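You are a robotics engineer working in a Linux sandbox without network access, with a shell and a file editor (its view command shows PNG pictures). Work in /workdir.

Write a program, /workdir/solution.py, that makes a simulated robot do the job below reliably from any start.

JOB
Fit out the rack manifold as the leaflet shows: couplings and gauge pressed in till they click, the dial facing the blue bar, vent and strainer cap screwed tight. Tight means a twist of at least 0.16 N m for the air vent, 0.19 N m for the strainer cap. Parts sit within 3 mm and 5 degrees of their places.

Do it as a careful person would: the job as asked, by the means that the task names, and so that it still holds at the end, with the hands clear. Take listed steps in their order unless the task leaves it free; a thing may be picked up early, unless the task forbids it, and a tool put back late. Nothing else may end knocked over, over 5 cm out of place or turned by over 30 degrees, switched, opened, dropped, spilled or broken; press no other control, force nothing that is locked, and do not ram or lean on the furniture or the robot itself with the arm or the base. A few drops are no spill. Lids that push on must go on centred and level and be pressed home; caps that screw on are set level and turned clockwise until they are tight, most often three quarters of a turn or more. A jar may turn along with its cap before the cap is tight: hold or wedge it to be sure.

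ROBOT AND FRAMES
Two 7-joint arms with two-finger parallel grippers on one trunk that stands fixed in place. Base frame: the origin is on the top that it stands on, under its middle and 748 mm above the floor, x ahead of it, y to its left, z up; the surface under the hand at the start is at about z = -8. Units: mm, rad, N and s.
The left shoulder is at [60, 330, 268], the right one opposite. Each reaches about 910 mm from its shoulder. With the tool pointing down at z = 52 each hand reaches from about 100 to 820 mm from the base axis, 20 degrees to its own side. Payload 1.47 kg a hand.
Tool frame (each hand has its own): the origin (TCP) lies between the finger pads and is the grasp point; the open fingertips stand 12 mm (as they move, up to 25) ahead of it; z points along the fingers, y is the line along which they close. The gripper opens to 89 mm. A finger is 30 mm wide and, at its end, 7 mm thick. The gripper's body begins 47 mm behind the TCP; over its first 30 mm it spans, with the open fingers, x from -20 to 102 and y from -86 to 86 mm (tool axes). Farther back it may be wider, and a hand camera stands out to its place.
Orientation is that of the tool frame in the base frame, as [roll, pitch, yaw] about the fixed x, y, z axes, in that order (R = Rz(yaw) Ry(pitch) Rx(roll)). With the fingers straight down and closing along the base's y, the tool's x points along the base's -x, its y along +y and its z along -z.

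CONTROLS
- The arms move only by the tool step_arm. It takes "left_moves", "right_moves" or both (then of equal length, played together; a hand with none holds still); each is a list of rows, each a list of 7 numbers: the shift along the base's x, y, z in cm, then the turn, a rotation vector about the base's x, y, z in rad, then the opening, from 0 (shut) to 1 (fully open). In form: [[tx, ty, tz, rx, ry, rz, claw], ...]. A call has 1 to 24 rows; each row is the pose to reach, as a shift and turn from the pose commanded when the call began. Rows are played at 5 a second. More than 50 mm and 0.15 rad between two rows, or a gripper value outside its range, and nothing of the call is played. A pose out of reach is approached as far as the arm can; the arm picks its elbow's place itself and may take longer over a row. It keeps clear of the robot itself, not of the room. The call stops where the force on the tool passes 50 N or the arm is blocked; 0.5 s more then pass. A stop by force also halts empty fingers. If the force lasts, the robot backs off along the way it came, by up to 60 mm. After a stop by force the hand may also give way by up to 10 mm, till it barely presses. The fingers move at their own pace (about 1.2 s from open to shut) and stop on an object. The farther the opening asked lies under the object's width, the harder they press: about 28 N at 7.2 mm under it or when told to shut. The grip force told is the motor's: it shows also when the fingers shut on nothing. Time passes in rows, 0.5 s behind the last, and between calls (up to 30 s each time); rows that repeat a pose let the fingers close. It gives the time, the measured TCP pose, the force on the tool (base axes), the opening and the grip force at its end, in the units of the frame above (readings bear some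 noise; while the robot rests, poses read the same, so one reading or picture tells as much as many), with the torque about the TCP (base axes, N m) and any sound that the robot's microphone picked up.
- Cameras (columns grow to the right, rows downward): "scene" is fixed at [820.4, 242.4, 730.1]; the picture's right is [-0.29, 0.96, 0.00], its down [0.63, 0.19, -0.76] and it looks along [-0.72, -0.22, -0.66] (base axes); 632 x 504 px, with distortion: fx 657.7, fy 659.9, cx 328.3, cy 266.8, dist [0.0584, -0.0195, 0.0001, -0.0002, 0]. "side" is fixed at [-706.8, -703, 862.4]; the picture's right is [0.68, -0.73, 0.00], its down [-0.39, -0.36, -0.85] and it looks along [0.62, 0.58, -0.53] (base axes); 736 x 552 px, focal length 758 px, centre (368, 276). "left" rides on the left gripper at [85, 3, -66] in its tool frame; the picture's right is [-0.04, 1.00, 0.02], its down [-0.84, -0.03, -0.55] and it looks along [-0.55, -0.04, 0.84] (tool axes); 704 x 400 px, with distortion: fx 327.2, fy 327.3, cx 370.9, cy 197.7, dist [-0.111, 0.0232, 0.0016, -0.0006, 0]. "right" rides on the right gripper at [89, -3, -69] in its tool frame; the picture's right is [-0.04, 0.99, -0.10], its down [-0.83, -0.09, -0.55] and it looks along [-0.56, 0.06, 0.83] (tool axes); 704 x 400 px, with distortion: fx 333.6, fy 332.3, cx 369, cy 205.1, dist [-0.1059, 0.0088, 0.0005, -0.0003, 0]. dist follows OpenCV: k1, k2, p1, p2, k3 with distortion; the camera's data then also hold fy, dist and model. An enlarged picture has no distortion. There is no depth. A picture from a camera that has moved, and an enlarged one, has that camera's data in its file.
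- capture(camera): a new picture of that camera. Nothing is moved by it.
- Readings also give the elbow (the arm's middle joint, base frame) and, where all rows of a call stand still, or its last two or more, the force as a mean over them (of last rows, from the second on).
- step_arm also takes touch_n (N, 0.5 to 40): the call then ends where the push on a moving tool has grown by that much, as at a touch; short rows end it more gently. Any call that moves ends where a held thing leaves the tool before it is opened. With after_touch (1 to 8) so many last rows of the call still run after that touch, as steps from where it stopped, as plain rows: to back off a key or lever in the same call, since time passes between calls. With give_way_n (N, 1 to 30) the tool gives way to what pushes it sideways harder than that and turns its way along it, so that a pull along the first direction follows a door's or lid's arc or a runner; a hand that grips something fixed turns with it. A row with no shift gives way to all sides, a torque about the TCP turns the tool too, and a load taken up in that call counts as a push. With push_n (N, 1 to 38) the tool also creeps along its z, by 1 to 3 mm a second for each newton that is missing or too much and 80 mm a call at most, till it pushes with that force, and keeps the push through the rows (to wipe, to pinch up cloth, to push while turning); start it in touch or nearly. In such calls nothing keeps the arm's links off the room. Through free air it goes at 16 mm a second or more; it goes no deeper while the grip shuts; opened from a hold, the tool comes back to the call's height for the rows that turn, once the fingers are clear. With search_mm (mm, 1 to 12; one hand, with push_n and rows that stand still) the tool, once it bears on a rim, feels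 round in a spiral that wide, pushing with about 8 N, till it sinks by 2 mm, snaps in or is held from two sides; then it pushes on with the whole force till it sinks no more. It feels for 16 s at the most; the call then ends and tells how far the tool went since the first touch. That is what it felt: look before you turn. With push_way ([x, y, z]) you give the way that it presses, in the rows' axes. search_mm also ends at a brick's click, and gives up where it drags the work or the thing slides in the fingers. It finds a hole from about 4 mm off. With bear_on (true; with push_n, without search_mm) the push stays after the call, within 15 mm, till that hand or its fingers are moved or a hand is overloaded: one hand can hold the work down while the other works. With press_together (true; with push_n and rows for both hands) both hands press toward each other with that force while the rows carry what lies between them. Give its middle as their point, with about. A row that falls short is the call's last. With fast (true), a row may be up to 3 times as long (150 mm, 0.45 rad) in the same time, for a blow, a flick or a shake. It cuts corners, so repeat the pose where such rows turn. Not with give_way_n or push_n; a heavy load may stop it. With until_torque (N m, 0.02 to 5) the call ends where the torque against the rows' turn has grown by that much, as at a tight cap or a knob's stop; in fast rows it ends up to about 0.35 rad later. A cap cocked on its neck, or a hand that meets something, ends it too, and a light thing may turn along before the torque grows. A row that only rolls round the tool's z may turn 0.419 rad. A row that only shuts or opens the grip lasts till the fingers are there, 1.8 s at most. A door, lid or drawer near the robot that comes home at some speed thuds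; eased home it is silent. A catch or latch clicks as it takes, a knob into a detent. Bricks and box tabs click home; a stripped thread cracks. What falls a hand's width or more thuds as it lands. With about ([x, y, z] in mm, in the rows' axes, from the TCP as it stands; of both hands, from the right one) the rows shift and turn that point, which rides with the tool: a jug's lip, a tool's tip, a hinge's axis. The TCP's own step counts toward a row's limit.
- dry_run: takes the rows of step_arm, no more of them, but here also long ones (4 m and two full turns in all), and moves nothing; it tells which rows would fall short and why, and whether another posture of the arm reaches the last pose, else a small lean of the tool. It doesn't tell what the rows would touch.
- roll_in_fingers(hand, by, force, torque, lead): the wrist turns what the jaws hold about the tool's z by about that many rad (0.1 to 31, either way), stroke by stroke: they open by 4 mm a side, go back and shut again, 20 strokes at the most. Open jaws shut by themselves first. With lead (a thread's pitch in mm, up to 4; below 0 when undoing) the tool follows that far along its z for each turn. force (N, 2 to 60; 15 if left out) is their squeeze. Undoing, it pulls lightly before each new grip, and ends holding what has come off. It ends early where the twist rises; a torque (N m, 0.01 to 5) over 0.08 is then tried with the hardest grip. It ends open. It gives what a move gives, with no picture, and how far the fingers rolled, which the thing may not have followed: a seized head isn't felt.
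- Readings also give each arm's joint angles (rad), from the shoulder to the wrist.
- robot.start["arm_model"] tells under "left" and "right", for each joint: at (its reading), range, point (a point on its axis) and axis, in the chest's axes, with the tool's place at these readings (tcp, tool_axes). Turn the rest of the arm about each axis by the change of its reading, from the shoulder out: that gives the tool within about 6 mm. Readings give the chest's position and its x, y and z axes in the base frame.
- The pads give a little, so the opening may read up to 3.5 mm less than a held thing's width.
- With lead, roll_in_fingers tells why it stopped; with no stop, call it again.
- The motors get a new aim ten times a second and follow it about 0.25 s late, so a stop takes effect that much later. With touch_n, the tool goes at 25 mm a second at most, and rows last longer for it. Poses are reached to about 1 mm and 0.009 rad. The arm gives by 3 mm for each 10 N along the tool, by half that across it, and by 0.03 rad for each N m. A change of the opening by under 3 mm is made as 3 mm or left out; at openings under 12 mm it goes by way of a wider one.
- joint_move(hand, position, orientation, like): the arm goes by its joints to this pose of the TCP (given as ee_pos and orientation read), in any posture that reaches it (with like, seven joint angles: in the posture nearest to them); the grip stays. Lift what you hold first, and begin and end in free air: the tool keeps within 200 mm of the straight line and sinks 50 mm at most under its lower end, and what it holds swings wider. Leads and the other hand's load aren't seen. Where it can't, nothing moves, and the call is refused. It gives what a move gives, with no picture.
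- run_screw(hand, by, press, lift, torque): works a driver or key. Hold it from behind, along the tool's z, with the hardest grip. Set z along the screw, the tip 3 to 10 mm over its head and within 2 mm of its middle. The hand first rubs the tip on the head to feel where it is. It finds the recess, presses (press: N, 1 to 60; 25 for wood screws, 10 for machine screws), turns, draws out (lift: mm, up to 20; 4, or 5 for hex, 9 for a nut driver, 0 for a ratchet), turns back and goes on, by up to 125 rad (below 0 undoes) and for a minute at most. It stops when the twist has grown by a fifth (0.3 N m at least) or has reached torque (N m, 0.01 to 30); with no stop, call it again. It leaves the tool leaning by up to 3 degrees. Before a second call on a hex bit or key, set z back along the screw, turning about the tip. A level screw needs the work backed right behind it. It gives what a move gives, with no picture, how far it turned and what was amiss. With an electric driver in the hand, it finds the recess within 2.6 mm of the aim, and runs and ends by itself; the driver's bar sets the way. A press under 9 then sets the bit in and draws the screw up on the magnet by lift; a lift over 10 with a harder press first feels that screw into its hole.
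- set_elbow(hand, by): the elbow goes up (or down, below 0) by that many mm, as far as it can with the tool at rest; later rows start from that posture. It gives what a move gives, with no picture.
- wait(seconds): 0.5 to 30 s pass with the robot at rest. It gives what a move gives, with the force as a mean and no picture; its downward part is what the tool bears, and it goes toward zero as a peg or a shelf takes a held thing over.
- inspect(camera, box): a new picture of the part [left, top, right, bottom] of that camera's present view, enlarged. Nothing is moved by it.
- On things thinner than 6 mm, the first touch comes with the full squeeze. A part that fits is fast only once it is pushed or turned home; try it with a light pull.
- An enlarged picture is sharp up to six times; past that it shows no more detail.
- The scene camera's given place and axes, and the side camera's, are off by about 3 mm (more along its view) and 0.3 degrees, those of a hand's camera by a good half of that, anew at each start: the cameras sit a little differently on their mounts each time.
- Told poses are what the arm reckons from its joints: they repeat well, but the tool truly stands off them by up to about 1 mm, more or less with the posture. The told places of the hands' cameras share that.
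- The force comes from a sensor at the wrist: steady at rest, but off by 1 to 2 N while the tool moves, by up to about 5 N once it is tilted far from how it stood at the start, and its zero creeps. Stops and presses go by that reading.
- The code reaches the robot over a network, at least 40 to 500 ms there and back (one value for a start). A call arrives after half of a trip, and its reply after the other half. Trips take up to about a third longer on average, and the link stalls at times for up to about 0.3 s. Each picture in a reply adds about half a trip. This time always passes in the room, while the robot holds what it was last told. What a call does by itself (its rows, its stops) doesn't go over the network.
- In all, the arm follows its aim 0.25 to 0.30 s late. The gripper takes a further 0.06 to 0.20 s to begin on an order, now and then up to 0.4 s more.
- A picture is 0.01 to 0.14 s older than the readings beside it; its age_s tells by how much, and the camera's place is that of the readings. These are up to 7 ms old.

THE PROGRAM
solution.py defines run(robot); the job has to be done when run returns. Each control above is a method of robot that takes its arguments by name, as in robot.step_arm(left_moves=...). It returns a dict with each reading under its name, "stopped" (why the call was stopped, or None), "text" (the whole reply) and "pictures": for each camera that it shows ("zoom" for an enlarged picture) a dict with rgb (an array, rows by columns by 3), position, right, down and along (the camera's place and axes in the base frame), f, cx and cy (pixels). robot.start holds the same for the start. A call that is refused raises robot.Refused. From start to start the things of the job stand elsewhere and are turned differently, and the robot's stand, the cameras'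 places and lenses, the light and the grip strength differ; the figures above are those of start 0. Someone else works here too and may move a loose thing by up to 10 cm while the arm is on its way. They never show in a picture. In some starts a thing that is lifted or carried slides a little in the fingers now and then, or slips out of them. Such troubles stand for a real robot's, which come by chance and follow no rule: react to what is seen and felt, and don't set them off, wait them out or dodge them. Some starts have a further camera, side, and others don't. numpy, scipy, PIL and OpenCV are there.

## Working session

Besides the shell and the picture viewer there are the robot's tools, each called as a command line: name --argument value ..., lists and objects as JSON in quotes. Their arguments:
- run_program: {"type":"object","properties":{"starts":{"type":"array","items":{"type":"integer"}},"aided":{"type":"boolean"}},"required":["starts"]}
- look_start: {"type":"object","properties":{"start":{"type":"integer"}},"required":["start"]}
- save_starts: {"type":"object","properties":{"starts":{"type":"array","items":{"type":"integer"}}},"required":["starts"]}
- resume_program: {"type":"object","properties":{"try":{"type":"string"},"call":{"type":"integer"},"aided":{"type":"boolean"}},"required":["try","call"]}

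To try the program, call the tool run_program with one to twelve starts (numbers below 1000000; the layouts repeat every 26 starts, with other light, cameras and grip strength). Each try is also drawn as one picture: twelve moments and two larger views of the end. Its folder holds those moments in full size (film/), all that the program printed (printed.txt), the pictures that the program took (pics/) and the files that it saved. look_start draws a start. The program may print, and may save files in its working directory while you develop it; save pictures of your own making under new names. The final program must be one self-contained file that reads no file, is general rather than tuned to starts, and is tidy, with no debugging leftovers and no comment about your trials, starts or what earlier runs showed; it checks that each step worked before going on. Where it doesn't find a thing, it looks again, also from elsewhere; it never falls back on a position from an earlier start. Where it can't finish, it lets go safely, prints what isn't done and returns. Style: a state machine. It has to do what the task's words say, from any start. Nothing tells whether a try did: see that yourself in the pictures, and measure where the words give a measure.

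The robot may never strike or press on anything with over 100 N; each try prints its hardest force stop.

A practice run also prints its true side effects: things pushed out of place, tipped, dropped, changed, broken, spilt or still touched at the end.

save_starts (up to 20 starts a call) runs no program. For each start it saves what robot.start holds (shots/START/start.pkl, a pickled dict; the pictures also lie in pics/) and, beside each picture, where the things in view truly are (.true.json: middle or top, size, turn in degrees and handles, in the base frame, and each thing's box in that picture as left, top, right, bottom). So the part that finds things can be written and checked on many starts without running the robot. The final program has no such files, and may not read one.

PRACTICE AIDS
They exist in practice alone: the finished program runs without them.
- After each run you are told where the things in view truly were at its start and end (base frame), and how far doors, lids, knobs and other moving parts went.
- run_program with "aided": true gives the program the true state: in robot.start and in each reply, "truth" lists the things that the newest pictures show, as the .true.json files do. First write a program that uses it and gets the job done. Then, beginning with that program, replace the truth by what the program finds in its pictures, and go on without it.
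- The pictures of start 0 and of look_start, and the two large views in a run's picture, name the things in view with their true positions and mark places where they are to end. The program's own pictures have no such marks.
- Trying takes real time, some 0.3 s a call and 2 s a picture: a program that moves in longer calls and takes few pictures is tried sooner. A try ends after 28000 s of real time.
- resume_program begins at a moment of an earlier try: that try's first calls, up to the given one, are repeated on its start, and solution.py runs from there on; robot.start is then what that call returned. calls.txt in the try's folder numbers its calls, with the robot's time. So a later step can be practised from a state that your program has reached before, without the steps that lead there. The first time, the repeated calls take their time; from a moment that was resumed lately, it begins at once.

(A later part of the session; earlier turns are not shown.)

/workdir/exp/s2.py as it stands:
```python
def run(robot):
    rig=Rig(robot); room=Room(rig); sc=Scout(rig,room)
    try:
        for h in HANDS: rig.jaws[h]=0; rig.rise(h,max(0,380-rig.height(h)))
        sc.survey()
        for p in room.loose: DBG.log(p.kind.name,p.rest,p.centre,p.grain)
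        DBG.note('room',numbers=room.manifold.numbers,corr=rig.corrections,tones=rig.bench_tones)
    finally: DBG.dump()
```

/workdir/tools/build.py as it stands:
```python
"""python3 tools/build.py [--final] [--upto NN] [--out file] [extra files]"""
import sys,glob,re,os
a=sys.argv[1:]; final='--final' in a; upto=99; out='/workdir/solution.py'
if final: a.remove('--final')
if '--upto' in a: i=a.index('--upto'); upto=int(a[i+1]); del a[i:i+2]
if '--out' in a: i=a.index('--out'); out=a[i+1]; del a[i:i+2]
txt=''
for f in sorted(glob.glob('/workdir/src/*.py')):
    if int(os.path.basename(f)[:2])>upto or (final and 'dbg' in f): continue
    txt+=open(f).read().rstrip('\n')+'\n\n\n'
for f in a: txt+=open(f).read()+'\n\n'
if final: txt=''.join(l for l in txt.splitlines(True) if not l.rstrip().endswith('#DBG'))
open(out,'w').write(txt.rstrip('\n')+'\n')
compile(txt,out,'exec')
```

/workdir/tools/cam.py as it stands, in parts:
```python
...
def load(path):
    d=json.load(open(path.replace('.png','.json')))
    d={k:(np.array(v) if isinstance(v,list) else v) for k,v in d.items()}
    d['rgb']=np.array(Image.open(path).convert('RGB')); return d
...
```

View /workdir/view/m1.png

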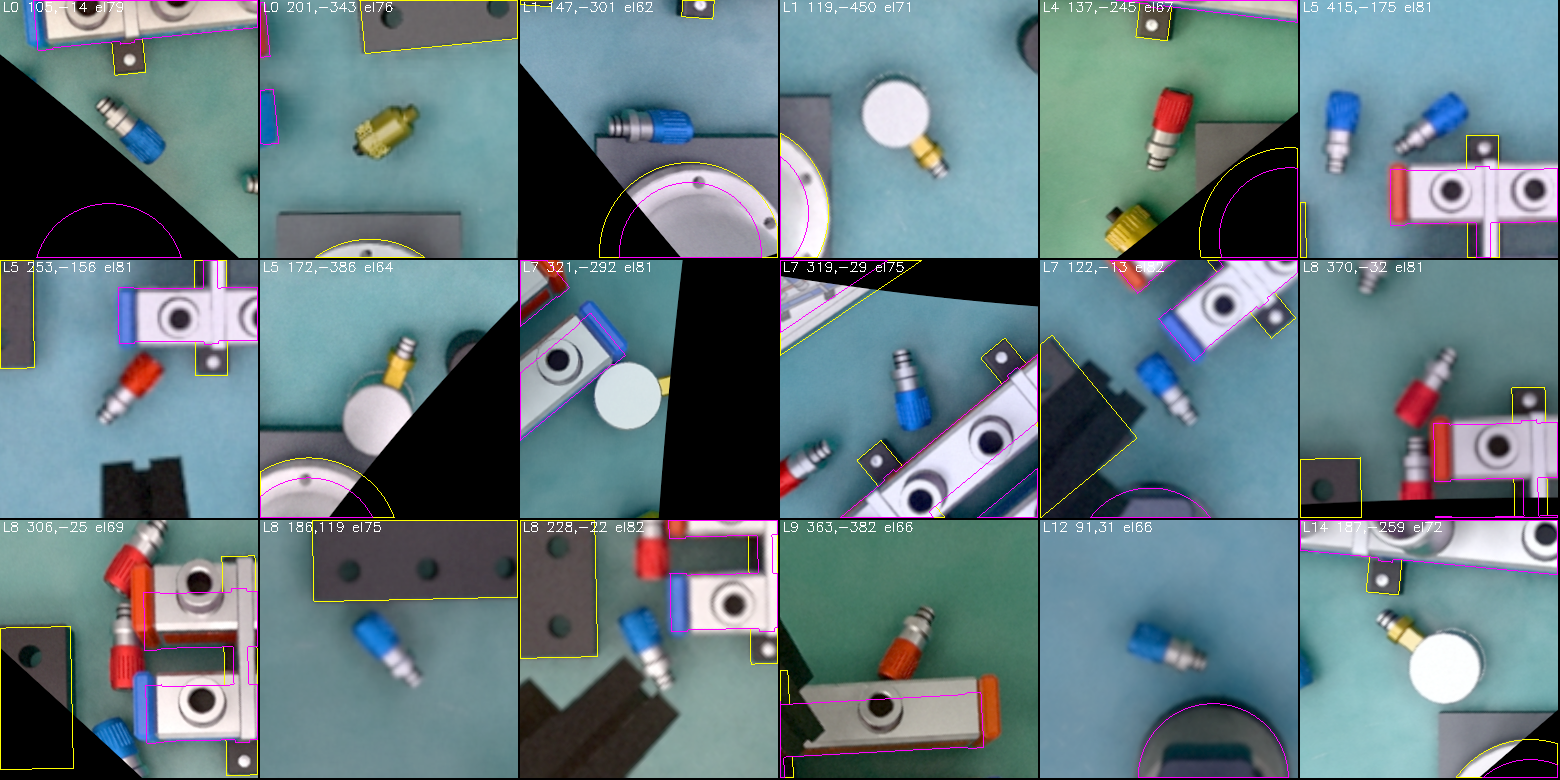

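```bash
cd /workdir && cat tools/truth.py tools/selfc.py; cat > tools/t1.py <<'EOF'
import sys; sys.path.insert(0,'/workdir/tools')
from rooms import *
import json
d=pickle.load(open('/workdir/tools/manifolds.pkl','rb')); print(type(d), list(d.items())[0] if isinstance(d,dict) else d[0])
EOF
python3 tools/t1.py; python3 tools/build.py exp/s2.py; sed -i 's/,p.grain//' exp/s2.py; python3 tools/build.py exp/s2.py; ls runs | tail -20
```

```text
import json,glob
def things(i):
    out={}
    for f in glob.glob(f'/workdir/shots/{i}/pics/*.true.json'):
        for t in json.load(open(f))['things']:
            t=dict(t);t.pop('box',None)
            out[(t['name'],tuple(t.get('centre',t.get('top',[]))))]=t
    return sorted(out.values(),key=lambda t:t['name'])
import sys,glob,pickle,re,collections
for f in('00_head','10_geometry','20_arm'): exec(open(f'src/{f}.py').read())
np.set_printoptions(suppress=True,linewidth=200,precision=0)
d=pickle.load(open('shots/0/start.pkl','rb')); rec=pickle.load(open('runs/011_start0/rec.pkl','rb'))
arms={h:Arm(d['arm_model'][h],pose_of(np.eye(3),d['chest position'])) for h in HANDS}
res=collections.defaultdict(list); why=collections.Counter()
for n,(h,D,dd,w,q,qo,txt) in enumerate(rec):
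    m=re.search(r'\(row (\d+): ([^;]*); short by ([\d.]+)',txt); why[m and m[2]]+=1
    if not m: continue
    A=arms[h]; c=d['pictures'][h]; mount=inverse(A.tool)@pose_of(np.stack([c['right'],c['down'],c['along']],1),c['position'])
    r=int(m[1]); out=[]
    for f in (r/24-float(m[3])/norm(dd),r/24):
        T=shifted(D,dd*f); qq=A.solve(T[None],q[None],30)[0]; P,Dr,_=A.chain(qq); C,rr=A.link_balls(P,Dr); C=C[0]
        pb=palm_balls(mount); fb=finger_balls(w)
        groups={'fing':(carry(T,fb[:,:3]),fb[:,3]),'palm':(carry(T,pb[:-2,:3]),pb[:-2,3]),'cam':(carry(T,pb[-2:,:3]),pb[-2:,3]),'wrist':(C[9:],rr[9:])}
        S=stand_solids(); obs={'drum':S[:2],'plate':S[2:3],'pole':S[3:4],'pads':S[4:],'col':arms['left'].column+arms['right'].column}
        g={(a,o):clearance(obs[o],groups[a][0][None],groups[a][1],200.)[0] for a in groups for o in obs if o!='pads'}
        for a in groups:
            cc,r2=groups[a] if a!='wrist' else (C[13:],rr[13:]); g[a,'sh']=(norm(cc[:,None]-C[:6])-r2[:,None]-rr[:6]).min()
        k=min(g,key=g.get); out.append(round(g[k]))
    res[(m[2][-22:],k,n//22)].append(tuple(out))
print(why)
for k in sorted(res): v=np.array(res[k]); print(k,len(v),'ok',np.percentile(v[:,0],[0,50,100]),'fail',np.percentile(v[:,1],[0,50,100]))
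<class 'dict'> (105, (array([ 299.6 , -303.86,   -5.39,   -1.65,    1.02]), {'left': array([[ 1.  , -0.  ,  0.  ,  1.1 ],
       [ 0.  ,  1.  ,  0.  ,  0.25],
       [-0.  , -0.  ,  1.  ,  0.96],
       [ 0.  ,  0.  ,  0.  ,  1.  ]]), 'right': array([[ 1.  , -0.  , -0.  ,  0.15],
       [ 0.  ,  1.  , -0.  , -0.6 ],
       [ 0.  ,  0.  ,  1.  , -0.81],
       [ 0.  ,  0.  ,  0.  ,  1.  ]]), 'scene': array([[ 1.  ,  0.  , -0.  , -0.14],
       [-0.  ,  1.  , -0.  , -0.32],
       [ 0.  ,  0.  ,  1.  ,  1.17],
       [ 0.  ,  0.  ,  0.  ,  1.  ]]), 'side': array([[ 1.,  0., -0., -0.],
       [-0.,  1.,  0.,  0.],
       [ 0., -0.,  1.,  0.],
       [ 0.,  0.,  0.,  1.]])}))
025_start119
025_start120
025_start123
025_start125
025_start129
026_start130
026_start136
026_start141
027_start131
027_start132
027_start133
027_start134
027_start135
027_start137
027_start138
027_start139
027_start140
027_start142
027_start143
027_start144
```

run_program --starts '[145,146,147,148,149,150,151,152,153,154,155]' --aided true

```text
start 145: the program ran to its end; ended at 77 s after 43 calls; force stops 0; side effects: none; picture: runs/028_start145/film.png
truly, at the start (base frame, mm): mesh strainer middle [169.0, -222.0, 23.0], turned -40.0 degrees; blue port coupling middle [538.0, -4.0, 10.0], turned 25.0 degrees; blue port coupling middle [397.0, -79.0, 27.0], turned -122.0 degrees; blue port coupling middle [426.0, 61.0, 10.0], turned -44.0 degrees; red port coupling middle [182.0, 91.0, 10.0], turned 46.0 degrees; red port coupling middle [195.0, 244.0, 10.0], turned 37.0 degrees; red port coupling middle [460.0, -43.0, 10.0], turned 45.0 degrees; strainer cap middle [208.0, -297.0, 11.0], turned 39.0 degrees; air vent middle [429.0, -283.0, 12.0], turned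 84.0 degrees; push-in gauge middle [443.0, -163.0, 9.0], turned -124.0 degrees; manifold leaflet middle [616.0, -285.0, 123.0], turned -89.0 degrees; thread tape roll middle [692.0, 199.0, 6.0], turned -79.0 degrees
truly, at the end (base frame, mm): mesh strainer middle [169.0, -222.0, 23.0], turned -40.0 degrees; blue port coupling middle [538.0, -4.0, 10.0], turned 25.0 degrees; blue port coupling middle [397.0, -79.0, 27.0], turned -122.0 degrees; blue port coupling middle [426.0, 61.0, 10.0], turned -44.0 degrees; red port coupling middle [182.0, 91.0, 10.0], turned 46.0 degrees; red port coupling middle [195.0, 244.0, 10.0], turned 37.0 degrees; red port coupling middle [460.0, -43.0, 10.0], turned 45.0 degrees; strainer cap middle [208.0, -297.0, 11.0], turned 39.0 degrees; air vent middle [429.0, -283.0, 12.0], turned 84.0 degrees; push-in gauge middle [443.0, -163.0, 9.0], turned -124.0 degrees; manifold leaflet middle [616.0, -285.0, 123.0], turned -89.0 degrees

start 146: the program ran to its end; ended at 72 s after 40 calls; force stops 0; side effects: none; picture: runs/028_start146/film.png
truly, at the start (base frame, mm): mesh strainer middle [355.0, -315.0, 24.0], turned 60.0 degrees; blue port coupling middle [351.0, 114.0, 10.0], turned 167.0 degrees; blue port coupling middle [166.0, -253.0, 10.0], turned -29.0 degrees; blue port coupling middle [343.0, -35.0, 10.0], turned -146.0 degrees; red port coupling middle [257.0, 78.0, 10.0], turned -149.0 degrees; red port coupling middle [435.0, -79.0, 10.0], turned -58.0 degrees; red port coupling middle [229.0, -180.0, 10.0], turned 145.0 degrees; strainer cap middle [705.0, -353.0, 11.0], turned -141.0 degrees; air vent middle [751.0, -428.0, 12.0], turned -55.0 degrees; push-in gauge middle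 [572.0, -604.0, 10.0], turned 108.0 degrees; manifold leaflet middle [612.0, -20.0, 129.0], turned -50.0 degrees
truly, at the end (base frame, mm): mesh strainer middle [355.0, -315.0, 24.0], turned 60.0 degrees; blue port coupling middle [351.0, 114.0, 10.0], turned 167.0 degrees; blue port coupling middle [166.0, -253.0, 10.0], turned -29.0 degrees; blue port coupling middle [343.0, -35.0, 10.0], turned -146.0 degrees; red port coupling middle [257.0, 78.0, 10.0], turned -149.0 degrees; red port coupling middle [435.0, -79.0, 10.0], turned -58.0 degrees; red port coupling middle [229.0, -180.0, 10.0], turned 145.0 degrees; strainer cap middle [705.0, -353.0, 11.0], turned -141.0 degrees; air vent middle [751.0, -428.0, 12.0], turned -55.0 degrees; push-in gauge middle [572.0, -604.0, 10.0], turned 108.0 degrees; manifold leaflet middle [612.0, -20.0, 129.0], turned -50.0 degrees

start 147: the program ran to its end; ended at 75 s after 41 calls; force stops 0; side effects: none; picture: runs/028_start147/film.png
truly, at the start (base frame, mm): mesh strainer middle [155.0, -577.0, 16.0], turned -96.0 degrees; blue port coupling middle [360.0, -281.0, 2.0], turned -111.0 degrees; blue port coupling middle [425.0, 136.0, 2.0], turned 152.0 degrees; blue port coupling middle [220.0, -128.0, 2.0], turned -156.0 degrees; red port coupling middle [377.0, -190.0, 2.0], turned -53.0 degrees; red port coupling middle [192.0, -1.0, 2.0], turned 46.0 degrees; red port coupling middle [431.0, -61.0, 2.0], turned 158.0 degrees; strainer cap middle [167.0, -354.0, 3.0], turned -16.0 degrees; air vent middle [72.0, -469.0, 4.0], turned -114.0 degrees; push-in gauge middle [388.0, -446.0, 1.0], turned -23.0 degrees
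truly, at the end (base frame, mm): mesh strainer middle [155.0, -577.0, 16.0], turned -96.0 degrees; blue port coupling middle [360.0, -281.0, 2.0], turned -111.0 degrees; blue port coupling middle [425.0, 136.0, 2.0], turned 152.0 degrees; blue port coupling middle [220.0, -128.0, 2.0], turned -156.0 degrees; red port coupling middle [377.0, -190.0, 2.0], turned -53.0 degrees; red port coupling middle [192.0, -1.0, 2.0], turned 46.0 degrees; red port coupling middle [431.0, -61.0, 2.0], turned 158.0 degrees; strainer cap middle [167.0, -354.0, 3.0], turned -16.0 degrees; air vent middle [72.0, -469.0, 4.0], turned -114.0 degrees; push-in gauge middle [388.0, -446.0, 1.0], turned -23.0 degrees; manifold leaflet middle [590.0, -336.0, 120.0], turned -97.0 degrees

start 148: the program ran to its end; ended at 70 s after 40 calls; force stops 0; side effects: none; picture: runs/028_start148/film.png
truly, at the start (base frame, mm): mesh strainer middle [381.0, 84.0, 19.0], turned -79.0 degrees; blue port coupling middle [226.0, 99.0, 6.0], turned 107.0 degrees; blue port coupling middle [669.0, 536.0, 6.0], turned 122.0 degrees; blue port coupling middle [558.0, 320.0, 6.0], turned 109.0 degrees; red port coupling middle [557.0, 618.0, 6.0], turned -159.0 degrees; red port coupling middle [510.0, 216.0, 6.0], turned -93.0 degrees; red port coupling middle [282.0, 317.0, 6.0], turned -150.0 degrees; strainer cap middle [686.0, 377.0, 7.0], turned 0.0 degrees; air vent middle [134.0, 60.0, 9.0], turned 106.0 degrees; push-in gauge middle [187.0, 259.0, 6.0], turned -34.0 degrees; manifold leaflet middle [593.0, 83.0, 134.0], turned -130.0 degrees
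truly, at the end (base frame, mm): mesh strainer middle [381.0, 84.0, 19.0], turned -79.0 degrees; blue port coupling middle [226.0, 99.0, 6.0], turned 107.0 degrees; blue port coupling middle [669.0, 536.0, 6.0], turned 122.0 degrees; blue port coupling middle [558.0, 320.0, 6.0], turned 109.0 degrees; red port coupling middle [557.0, 618.0, 6.0], turned -159.0 degrees; red port coupling middle [510.0, 216.0, 6.0], turned -93.0 degrees; red port coupling middle [282.0, 317.0, 6.0], turned -150.0 degrees; strainer cap middle [686.0, 377.0, 7.0], turned 0.0 degrees; air vent middle [134.0, 60.0, 9.0], turned 106.0 degrees; push-in gauge middle [187.0, 259.0, 6.0], turned -34.0 degrees; manifold leaflet middle [593.0, 83.0, 134.0], turned -130.0 degrees

start 149: the program ran to its end; ended at 74 s after 40 calls; force stops 0; side effects: none; picture: runs/028_start149/film.png
truly, at the start (base frame, mm): mesh strainer middle [247.0, 339.0, 23.0], turned 57.0 degrees; blue port coupling middle [624.0, 621.0, 10.0], turned 87.0 degrees; blue port coupling middle [612.0, 300.0, 10.0], turned -48.0 degrees; blue port coupling middle [544.0, 209.0, 10.0], turned 24.0 degrees; red port coupling middle [377.0, 517.0, 10.0], turned -103.0 degrees; red port coupling middle [468.0, 403.0, 10.0], turned 152.0 degrees; red port coupling middle [502.0, 483.0, 10.0], turned -176.0 degrees; strainer cap middle [76.0, -63.0, 11.0], turned 37.0 degrees; air vent middle [54.0, 96.0, 12.0], turned 40.0 degrees; push-in gauge middle [340.0, 405.0, 9.0], turned 113.0 degrees; manifold leaflet middle [615.0, 58.0, 127.0], turned -147.0 degrees
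truly, at the end (base frame, mm): mesh strainer middle [247.0, 339.0, 23.0], turned 57.0 degrees; blue port coupling middle [624.0, 621.0, 10.0], turned 87.0 degrees; blue port coupling middle [612.0, 300.0, 10.0], turned -48.0 degrees; blue port coupling middle [544.0, 209.0, 10.0], turned 24.0 degrees; red port coupling middle [377.0, 517.0, 10.0], turned -103.0 degrees; red port coupling middle [468.0, 403.0, 10.0], turned 152.0 degrees; red port coupling middle [502.0, 483.0, 10.0], turned -176.0 degrees; strainer cap middle [76.0, -63.0, 11.0], turned 37.0 degrees; air vent middle [54.0, 96.0, 12.0], turned 40.0 degrees; push-in gauge middle [340.0, 405.0, 9.0], turned 113.0 degrees; manifold leaflet middle [615.0, 58.0, 127.0], turned -147.0 degrees

start 150: the program ran to its end; ended at 69 s after 40 calls; force stops 0; side effects: none; picture: runs/028_start150/film.png
truly, at the start (base frame, mm): mesh strainer middle [202.0, 251.0, 24.0], turned 53.0 degrees; blue port coupling middle [619.0, 259.0, 11.0], turned -126.0 degrees; blue port coupling middle [262.0, 389.0, 11.0], turned 152.0 degrees; blue port coupling middle [454.0, 148.0, 11.0], turned -65.0 degrees; red port coupling middle [350.0, 416.0, 11.0], turned 52.0 degrees; red port coupling middle [756.0, 446.0, 11.0], turned 125.0 degrees; red port coupling middle [750.0, 326.0, 11.0], turned 118.0 degrees; strainer cap middle [330.0, 321.0, 12.0], turned -121.0 degrees; air vent middle [39.0, 202.0, 13.0], turned 9.0 degrees; push-in gauge middle [353.0, 69.0, 10.0], turned -81.0 degrees; manifold leaflet middle [614.0, 54.0, 141.0], turned -138.0 degrees
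truly, at the end (base frame, mm): mesh strainer middle [202.0, 251.0, 24.0], turned 53.0 degrees; blue port coupling middle [619.0, 259.0, 11.0], turned -126.0 degrees; blue port coupling middle [262.0, 389.0, 11.0], turned 152.0 degrees; blue port coupling middle [454.0, 148.0, 11.0], turned -65.0 degrees; red port coupling middle [350.0, 416.0, 11.0], turned 52.0 degrees; red port coupling middle [756.0, 446.0, 11.0], turned 125.0 degrees; red port coupling middle [750.0, 326.0, 11.0], turned 118.0 degrees; strainer cap middle [330.0, 321.0, 12.0], turned -121.0 degrees; air vent middle [39.0, 202.0, 13.0], turned 9.0 degrees; push-in gauge middle [353.0, 69.0, 10.0], turned -81.0 degrees; manifold leaflet middle [614.0, 54.0, 141.0], turned -138.0 degrees

start 151: the program ran to its end; ended at 91 s after 51 calls; force stops 0; side effects: none; picture: runs/028_start151/film.png
truly, at the start (base frame, mm): mesh strainer middle [501.0, -308.0, 19.0], turned 79.0 degrees; blue port coupling middle [350.0, 70.0, 5.0], turned -133.0 degrees; blue port coupling middle [85.0, 139.0, 5.0], turned -82.0 degrees; blue port coupling middle [158.0, -236.0, 5.0], turned 45.0 degrees; red port coupling middle [428.0, -355.0, 5.0], turned -141.0 degrees; red port coupling middle [250.0, 145.0, 5.0], turned -102.0 degrees; red port coupling middle [364.0, 1.0, 5.0], turned -160.0 degrees; strainer cap middle [258.0, -190.0, 6.0], turned -121.0 degrees; air vent middle [463.0, -178.0, 7.0], turned 175.0 degrees; push-in gauge middle [412.0, -105.0, 5.0], turned -114.0 degrees; manifold leaflet middle [640.0, -61.0, 122.0], turned -54.0 degrees; thread tape roll middle [443.0, 286.0, 1.0], turned -88.0 degrees
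truly, at the end (base frame, mm): mesh strainer middle [501.0, -308.0, 19.0], turned 79.0 degrees; blue port coupling middle [350.0, 70.0, 5.0], turned -133.0 degrees; blue port coupling middle [85.0, 139.0, 5.0], turned -82.0 degrees; blue port coupling middle [158.0, -236.0, 5.0], turned 45.0 degrees; red port coupling middle [428.0, -355.0, 5.0], turned -141.0 degrees; red port coupling middle [250.0, 145.0, 5.0], turned -102.0 degrees; red port coupling middle [364.0, 1.0, 5.0], turned -160.0 degrees; strainer cap middle [258.0, -190.0, 6.0], turned -121.0 degrees; air vent middle [463.0, -178.0, 7.0], turned 175.0 degrees; push-in gauge middle [412.0, -105.0, 5.0], turned -114.0 degrees; manifold leaflet middle [640.0, -61.0, 122.0], turned -54.0 degrees

start 152: the program ran to its end; ended at 77 s after 43 calls; force stops 0; side effects: none; picture: runs/028_start152/film.png
truly, at the start (base frame, mm): mesh strainer middle [162.0, -595.0, 22.0], turned -172.0 degrees; blue port coupling middle [154.0, 67.0, 9.0], turned -32.0 degrees; blue port coupling middle [194.0, -276.0, 9.0], turned -77.0 degrees; blue port coupling middle [387.0, -56.0, 9.0], turned -100.0 degrees; red port coupling middle [28.0, -161.0, 9.0], turned 148.0 degrees; red port coupling middle [216.0, 179.0, 9.0], turned -140.0 degrees; red port coupling middle [421.0, 41.0, 9.0], turned -122.0 degrees; strainer cap middle [173.0, -470.0, 10.0], turned 108.0 degrees; air vent middle [460.0, -535.0, 11.0], turned 103.0 degrees; push-in gauge middle [367.0, -469.0, 8.0], turned -94.0 degrees; manifold leaflet middle [580.0, -201.0, 139.0], turned -101.0 degrees
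truly, at the end (base frame, mm): mesh strainer middle [162.0, -595.0, 22.0], turned -172.0 degrees; blue port coupling middle [154.0, 67.0, 9.0], turned -32.0 degrees; blue port coupling middle [194.0, -276.0, 9.0], turned -77.0 degrees; blue port coupling middle [387.0, -56.0, 9.0], turned -100.0 degrees; red port coupling middle [28.0, -161.0, 9.0], turned 148.0 degrees; red port coupling middle [216.0, 179.0, 9.0], turned -140.0 degrees; red port coupling middle [421.0, 41.0, 9.0], turned -122.0 degrees; strainer cap middle [173.0, -470.0, 10.0], turned 108.0 degrees; air vent middle [460.0, -535.0, 11.0], turned 103.0 degrees; push-in gauge middle [367.0, -469.0, 8.0], turned -94.0 degrees; manifold leaflet middle [580.0, -201.0, 139.0], turned -101.0 degrees

start 153: the program ran to its end; ended at 78 s after 42 calls; force stops 0; side effects: none; picture: runs/028_start153/film.png
truly, at the start (base frame, mm): mesh strainer middle [200.0, -514.0, 18.0], turned 42.0 degrees; blue port coupling middle [335.0, 0.0, 5.0], turned 1.0 degrees; blue port coupling middle [415.0, 137.0, 5.0], turned 157.0 degrees; blue port coupling middle [208.0, -149.0, 5.0], turned -95.0 degrees; red port coupling middle [185.0, 244.0, 5.0], turned -77.0 degrees; red port coupling middle [458.0, 32.0, 5.0], turned -53.0 degrees; red port coupling middle [157.0, 73.0, 5.0], turned -164.0 degrees; strainer cap middle [460.0, -441.0, 6.0], turned 100.0 degrees; air vent middle [397.0, -287.0, 7.0], turned -130.0 degrees; push-in gauge middle [350.0, -604.0, 4.0], turned -11.0 degrees; manifold leaflet middle [623.0, -285.0, 124.0], turned -89.0 degrees; thread tape roll middle [692.0, 145.0, 2.0], turned -82.0 degrees; parts carton middle [647.0, 322.0, 39.0], turned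 -141.0 degrees
truly, at the end (base frame, mm): mesh strainer middle [200.0, -514.0, 18.0], turned 42.0 degrees; blue port coupling middle [335.0, 0.0, 5.0], turned 1.0 degrees; blue port coupling middle [415.0, 137.0, 5.0], turned 157.0 degrees; blue port coupling middle [208.0, -149.0, 5.0], turned -95.0 degrees; red port coupling middle [185.0, 244.0, 5.0], turned -77.0 degrees; red port coupling middle [458.0, 32.0, 5.0], turned -53.0 degrees; red port coupling middle [157.0, 73.0, 5.0], turned -164.0 degrees; strainer cap middle [460.0, -441.0, 6.0], turned 100.0 degrees; air vent middle [397.0, -287.0, 7.0], turned -130.0 degrees; push-in gauge middle [350.0, -604.0, 4.0], turned -11.0 degrees; manifold leaflet middle [623.0, -285.0, 124.0], turned -89.0 degrees

start 154: the program ran to its end; ended at 84 s after 44 calls; force stops 0; side effects: none; picture: runs/028_start154/film.png
truly, at the start (base frame, mm): mesh strainer middle [368.0, -75.0, 18.0], turned 142.0 degrees; blue port coupling middle [218.0, -28.0, 5.0], turned 8.0 degrees; blue port coupling middle [159.0, -106.0, 5.0], turned -59.0 degrees; blue port coupling middle [26.0, 124.0, 5.0], turned -86.0 degrees; red port coupling middle [322.0, -331.0, 5.0], turned 82.0 degrees; red port coupling middle [180.0, 168.0, 5.0], turned 131.0 degrees; red port coupling middle [78.0, -108.0, 5.0], turned 12.0 degrees; strainer cap middle [280.0, 60.0, 6.0], turned -101.0 degrees; air vent middle [523.0, -279.0, 7.0], turned -62.0 degrees; push-in gauge middle [186.0, -213.0, 4.0], turned 115.0 degrees; manifold leaflet middle [557.0, 7.0, 123.0], turned -54.0 degrees
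truly, at the end (base frame, mm): mesh strainer middle [368.0, -75.0, 18.0], turned 142.0 degrees; blue port coupling middle [218.0, -28.0, 5.0], turned 8.0 degrees; blue port coupling middle [159.0, -106.0, 5.0], turned -59.0 degrees; blue port coupling middle [26.0, 124.0, 5.0], turned -86.0 degrees; red port coupling middle [322.0, -331.0, 5.0], turned 82.0 degrees; red port coupling middle [180.0, 168.0, 5.0], turned 131.0 degrees; red port coupling middle [78.0, -108.0, 5.0], turned 12.0 degrees; strainer cap middle [280.0, 60.0, 6.0], turned -101.0 degrees; air vent middle [523.0, -279.0, 7.0], turned -62.0 degrees; push-in gauge middle [186.0, -213.0, 4.0], turned 115.0 degrees; manifold leaflet middle [557.0, 7.0, 123.0], turned -54.0 degrees

start 155: the program ran to its end; ended at 89 s after 43 calls; force stops 0; side effects: none; picture: runs/028_start155/film.png
truly, at the start (base frame, mm): mesh strainer middle [416.0, -531.0, 20.0], turned 156.0 degrees; blue port coupling middle [197.0, -56.0, 7.0], turned 43.0 degrees; blue port coupling middle [264.0, -401.0, 7.0], turned 123.0 degrees; blue port coupling middle [119.0, -23.0, 7.0], turned 67.0 degrees; red port coupling middle [415.0, 278.0, 7.0], turned -62.0 degrees; red port coupling middle [164.0, -130.0, 7.0], turned 169.0 degrees; red port coupling middle [423.0, 156.0, 7.0], turned 76.0 degrees; strainer cap middle [124.0, 91.0, 8.0], turned 91.0 degrees; air vent middle [416.0, -347.0, 9.0], turned 161.0 degrees; push-in gauge middle [185.0, -266.0, 6.0], turned 171.0 degrees; manifold leaflet middle [568.0, -198.0, 121.0], turned -86.0 degrees; thread tape roll middle [651.0, 174.0, 3.0], turned -54.0 degrees
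truly, at the end (base frame, mm): mesh strainer middle [416.0, -531.0, 20.0], turned 156.0 degrees; blue port coupling middle [197.0, -56.0, 7.0], turned 43.0 degrees; blue port coupling middle [264.0, -401.0, 7.0], turned 123.0 degrees; blue port coupling middle [119.0, -23.0, 7.0], turned 67.0 degrees; red port coupling middle [415.0, 278.0, 7.0], turned -62.0 degrees; red port coupling middle [164.0, -130.0, 7.0], turned 169.0 degrees; red port coupling middle [423.0, 156.0, 7.0], turned 76.0 degrees; strainer cap middle [124.0, 91.0, 8.0], turned 91.0 degrees; air vent middle [416.0, -347.0, 9.0], turned 161.0 degrees; push-in gauge middle [185.0, -266.0, 6.0], turned 171.0 degrees; manifold leaflet middle [568.0, -198.0, 121.0], turned -86.0 degrees
```

```bash
cd /workdir && rm -f view/*; (python3 tools/rooms.py 145 146 147 148 149 150 151 152 153 154 155) 2>&1 | tail -30
```

```text
145 2.5s m1.2 b0.5 b1.3 b0.9 r1.0 r0.5 r1.8 s1.3 a1.6 p1.0 
146 1.8s m1.5 b2.0 b1.6 b2.9 r2.0 r1.7 r3.7 s2.7 a2.6 p1.7 
147 2.1s m0.7 b1.1 b2.0 b1.4 r1.0 r1.6 r2.1 s1.4 a0.3 p0.5 
148 2.1s m1.9 b1.9 b2.8 b2.6 r1.3 r1.3 r1.5 s1.7 a2.0 p1.5 
149 1.8s m1.5 b2.5 b1.3 b1.7 r0.7 r1.1 r1.3 s1.0 a1.3 p1.4 
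150 2.1s m1.1 b1.2 b1.2 b1.4 r2.7 r1.3 r1.3 s1.3 a1.2 p1.2 
151 2.6s m0.8 b0.8 b1.3 b1.3 r1.1 r0.8 r0.8 s1.7 a1.4 p0.6 
152 1.5s m1.3 b1.2 b0.8 b1.4 r2.0 r1.1 r1.0 s1.4 a1.3 p1.6 
153 1.3s m1.5 b1.5 b1.2 b1.4 r1.1 r1.9 r1.6 s1.4 a1.8 p1.6 
154 1.4s m0.7 b0.9 b0.8 b0.8 r0.7 r1.0 r0.5 s1.0 a0.4 p1.1 
155 1.4s m1.6 b1.9 b0.8 b1.8 r1.8 r0.6 r2.4 s1.4 a0.6 p1.3 
```

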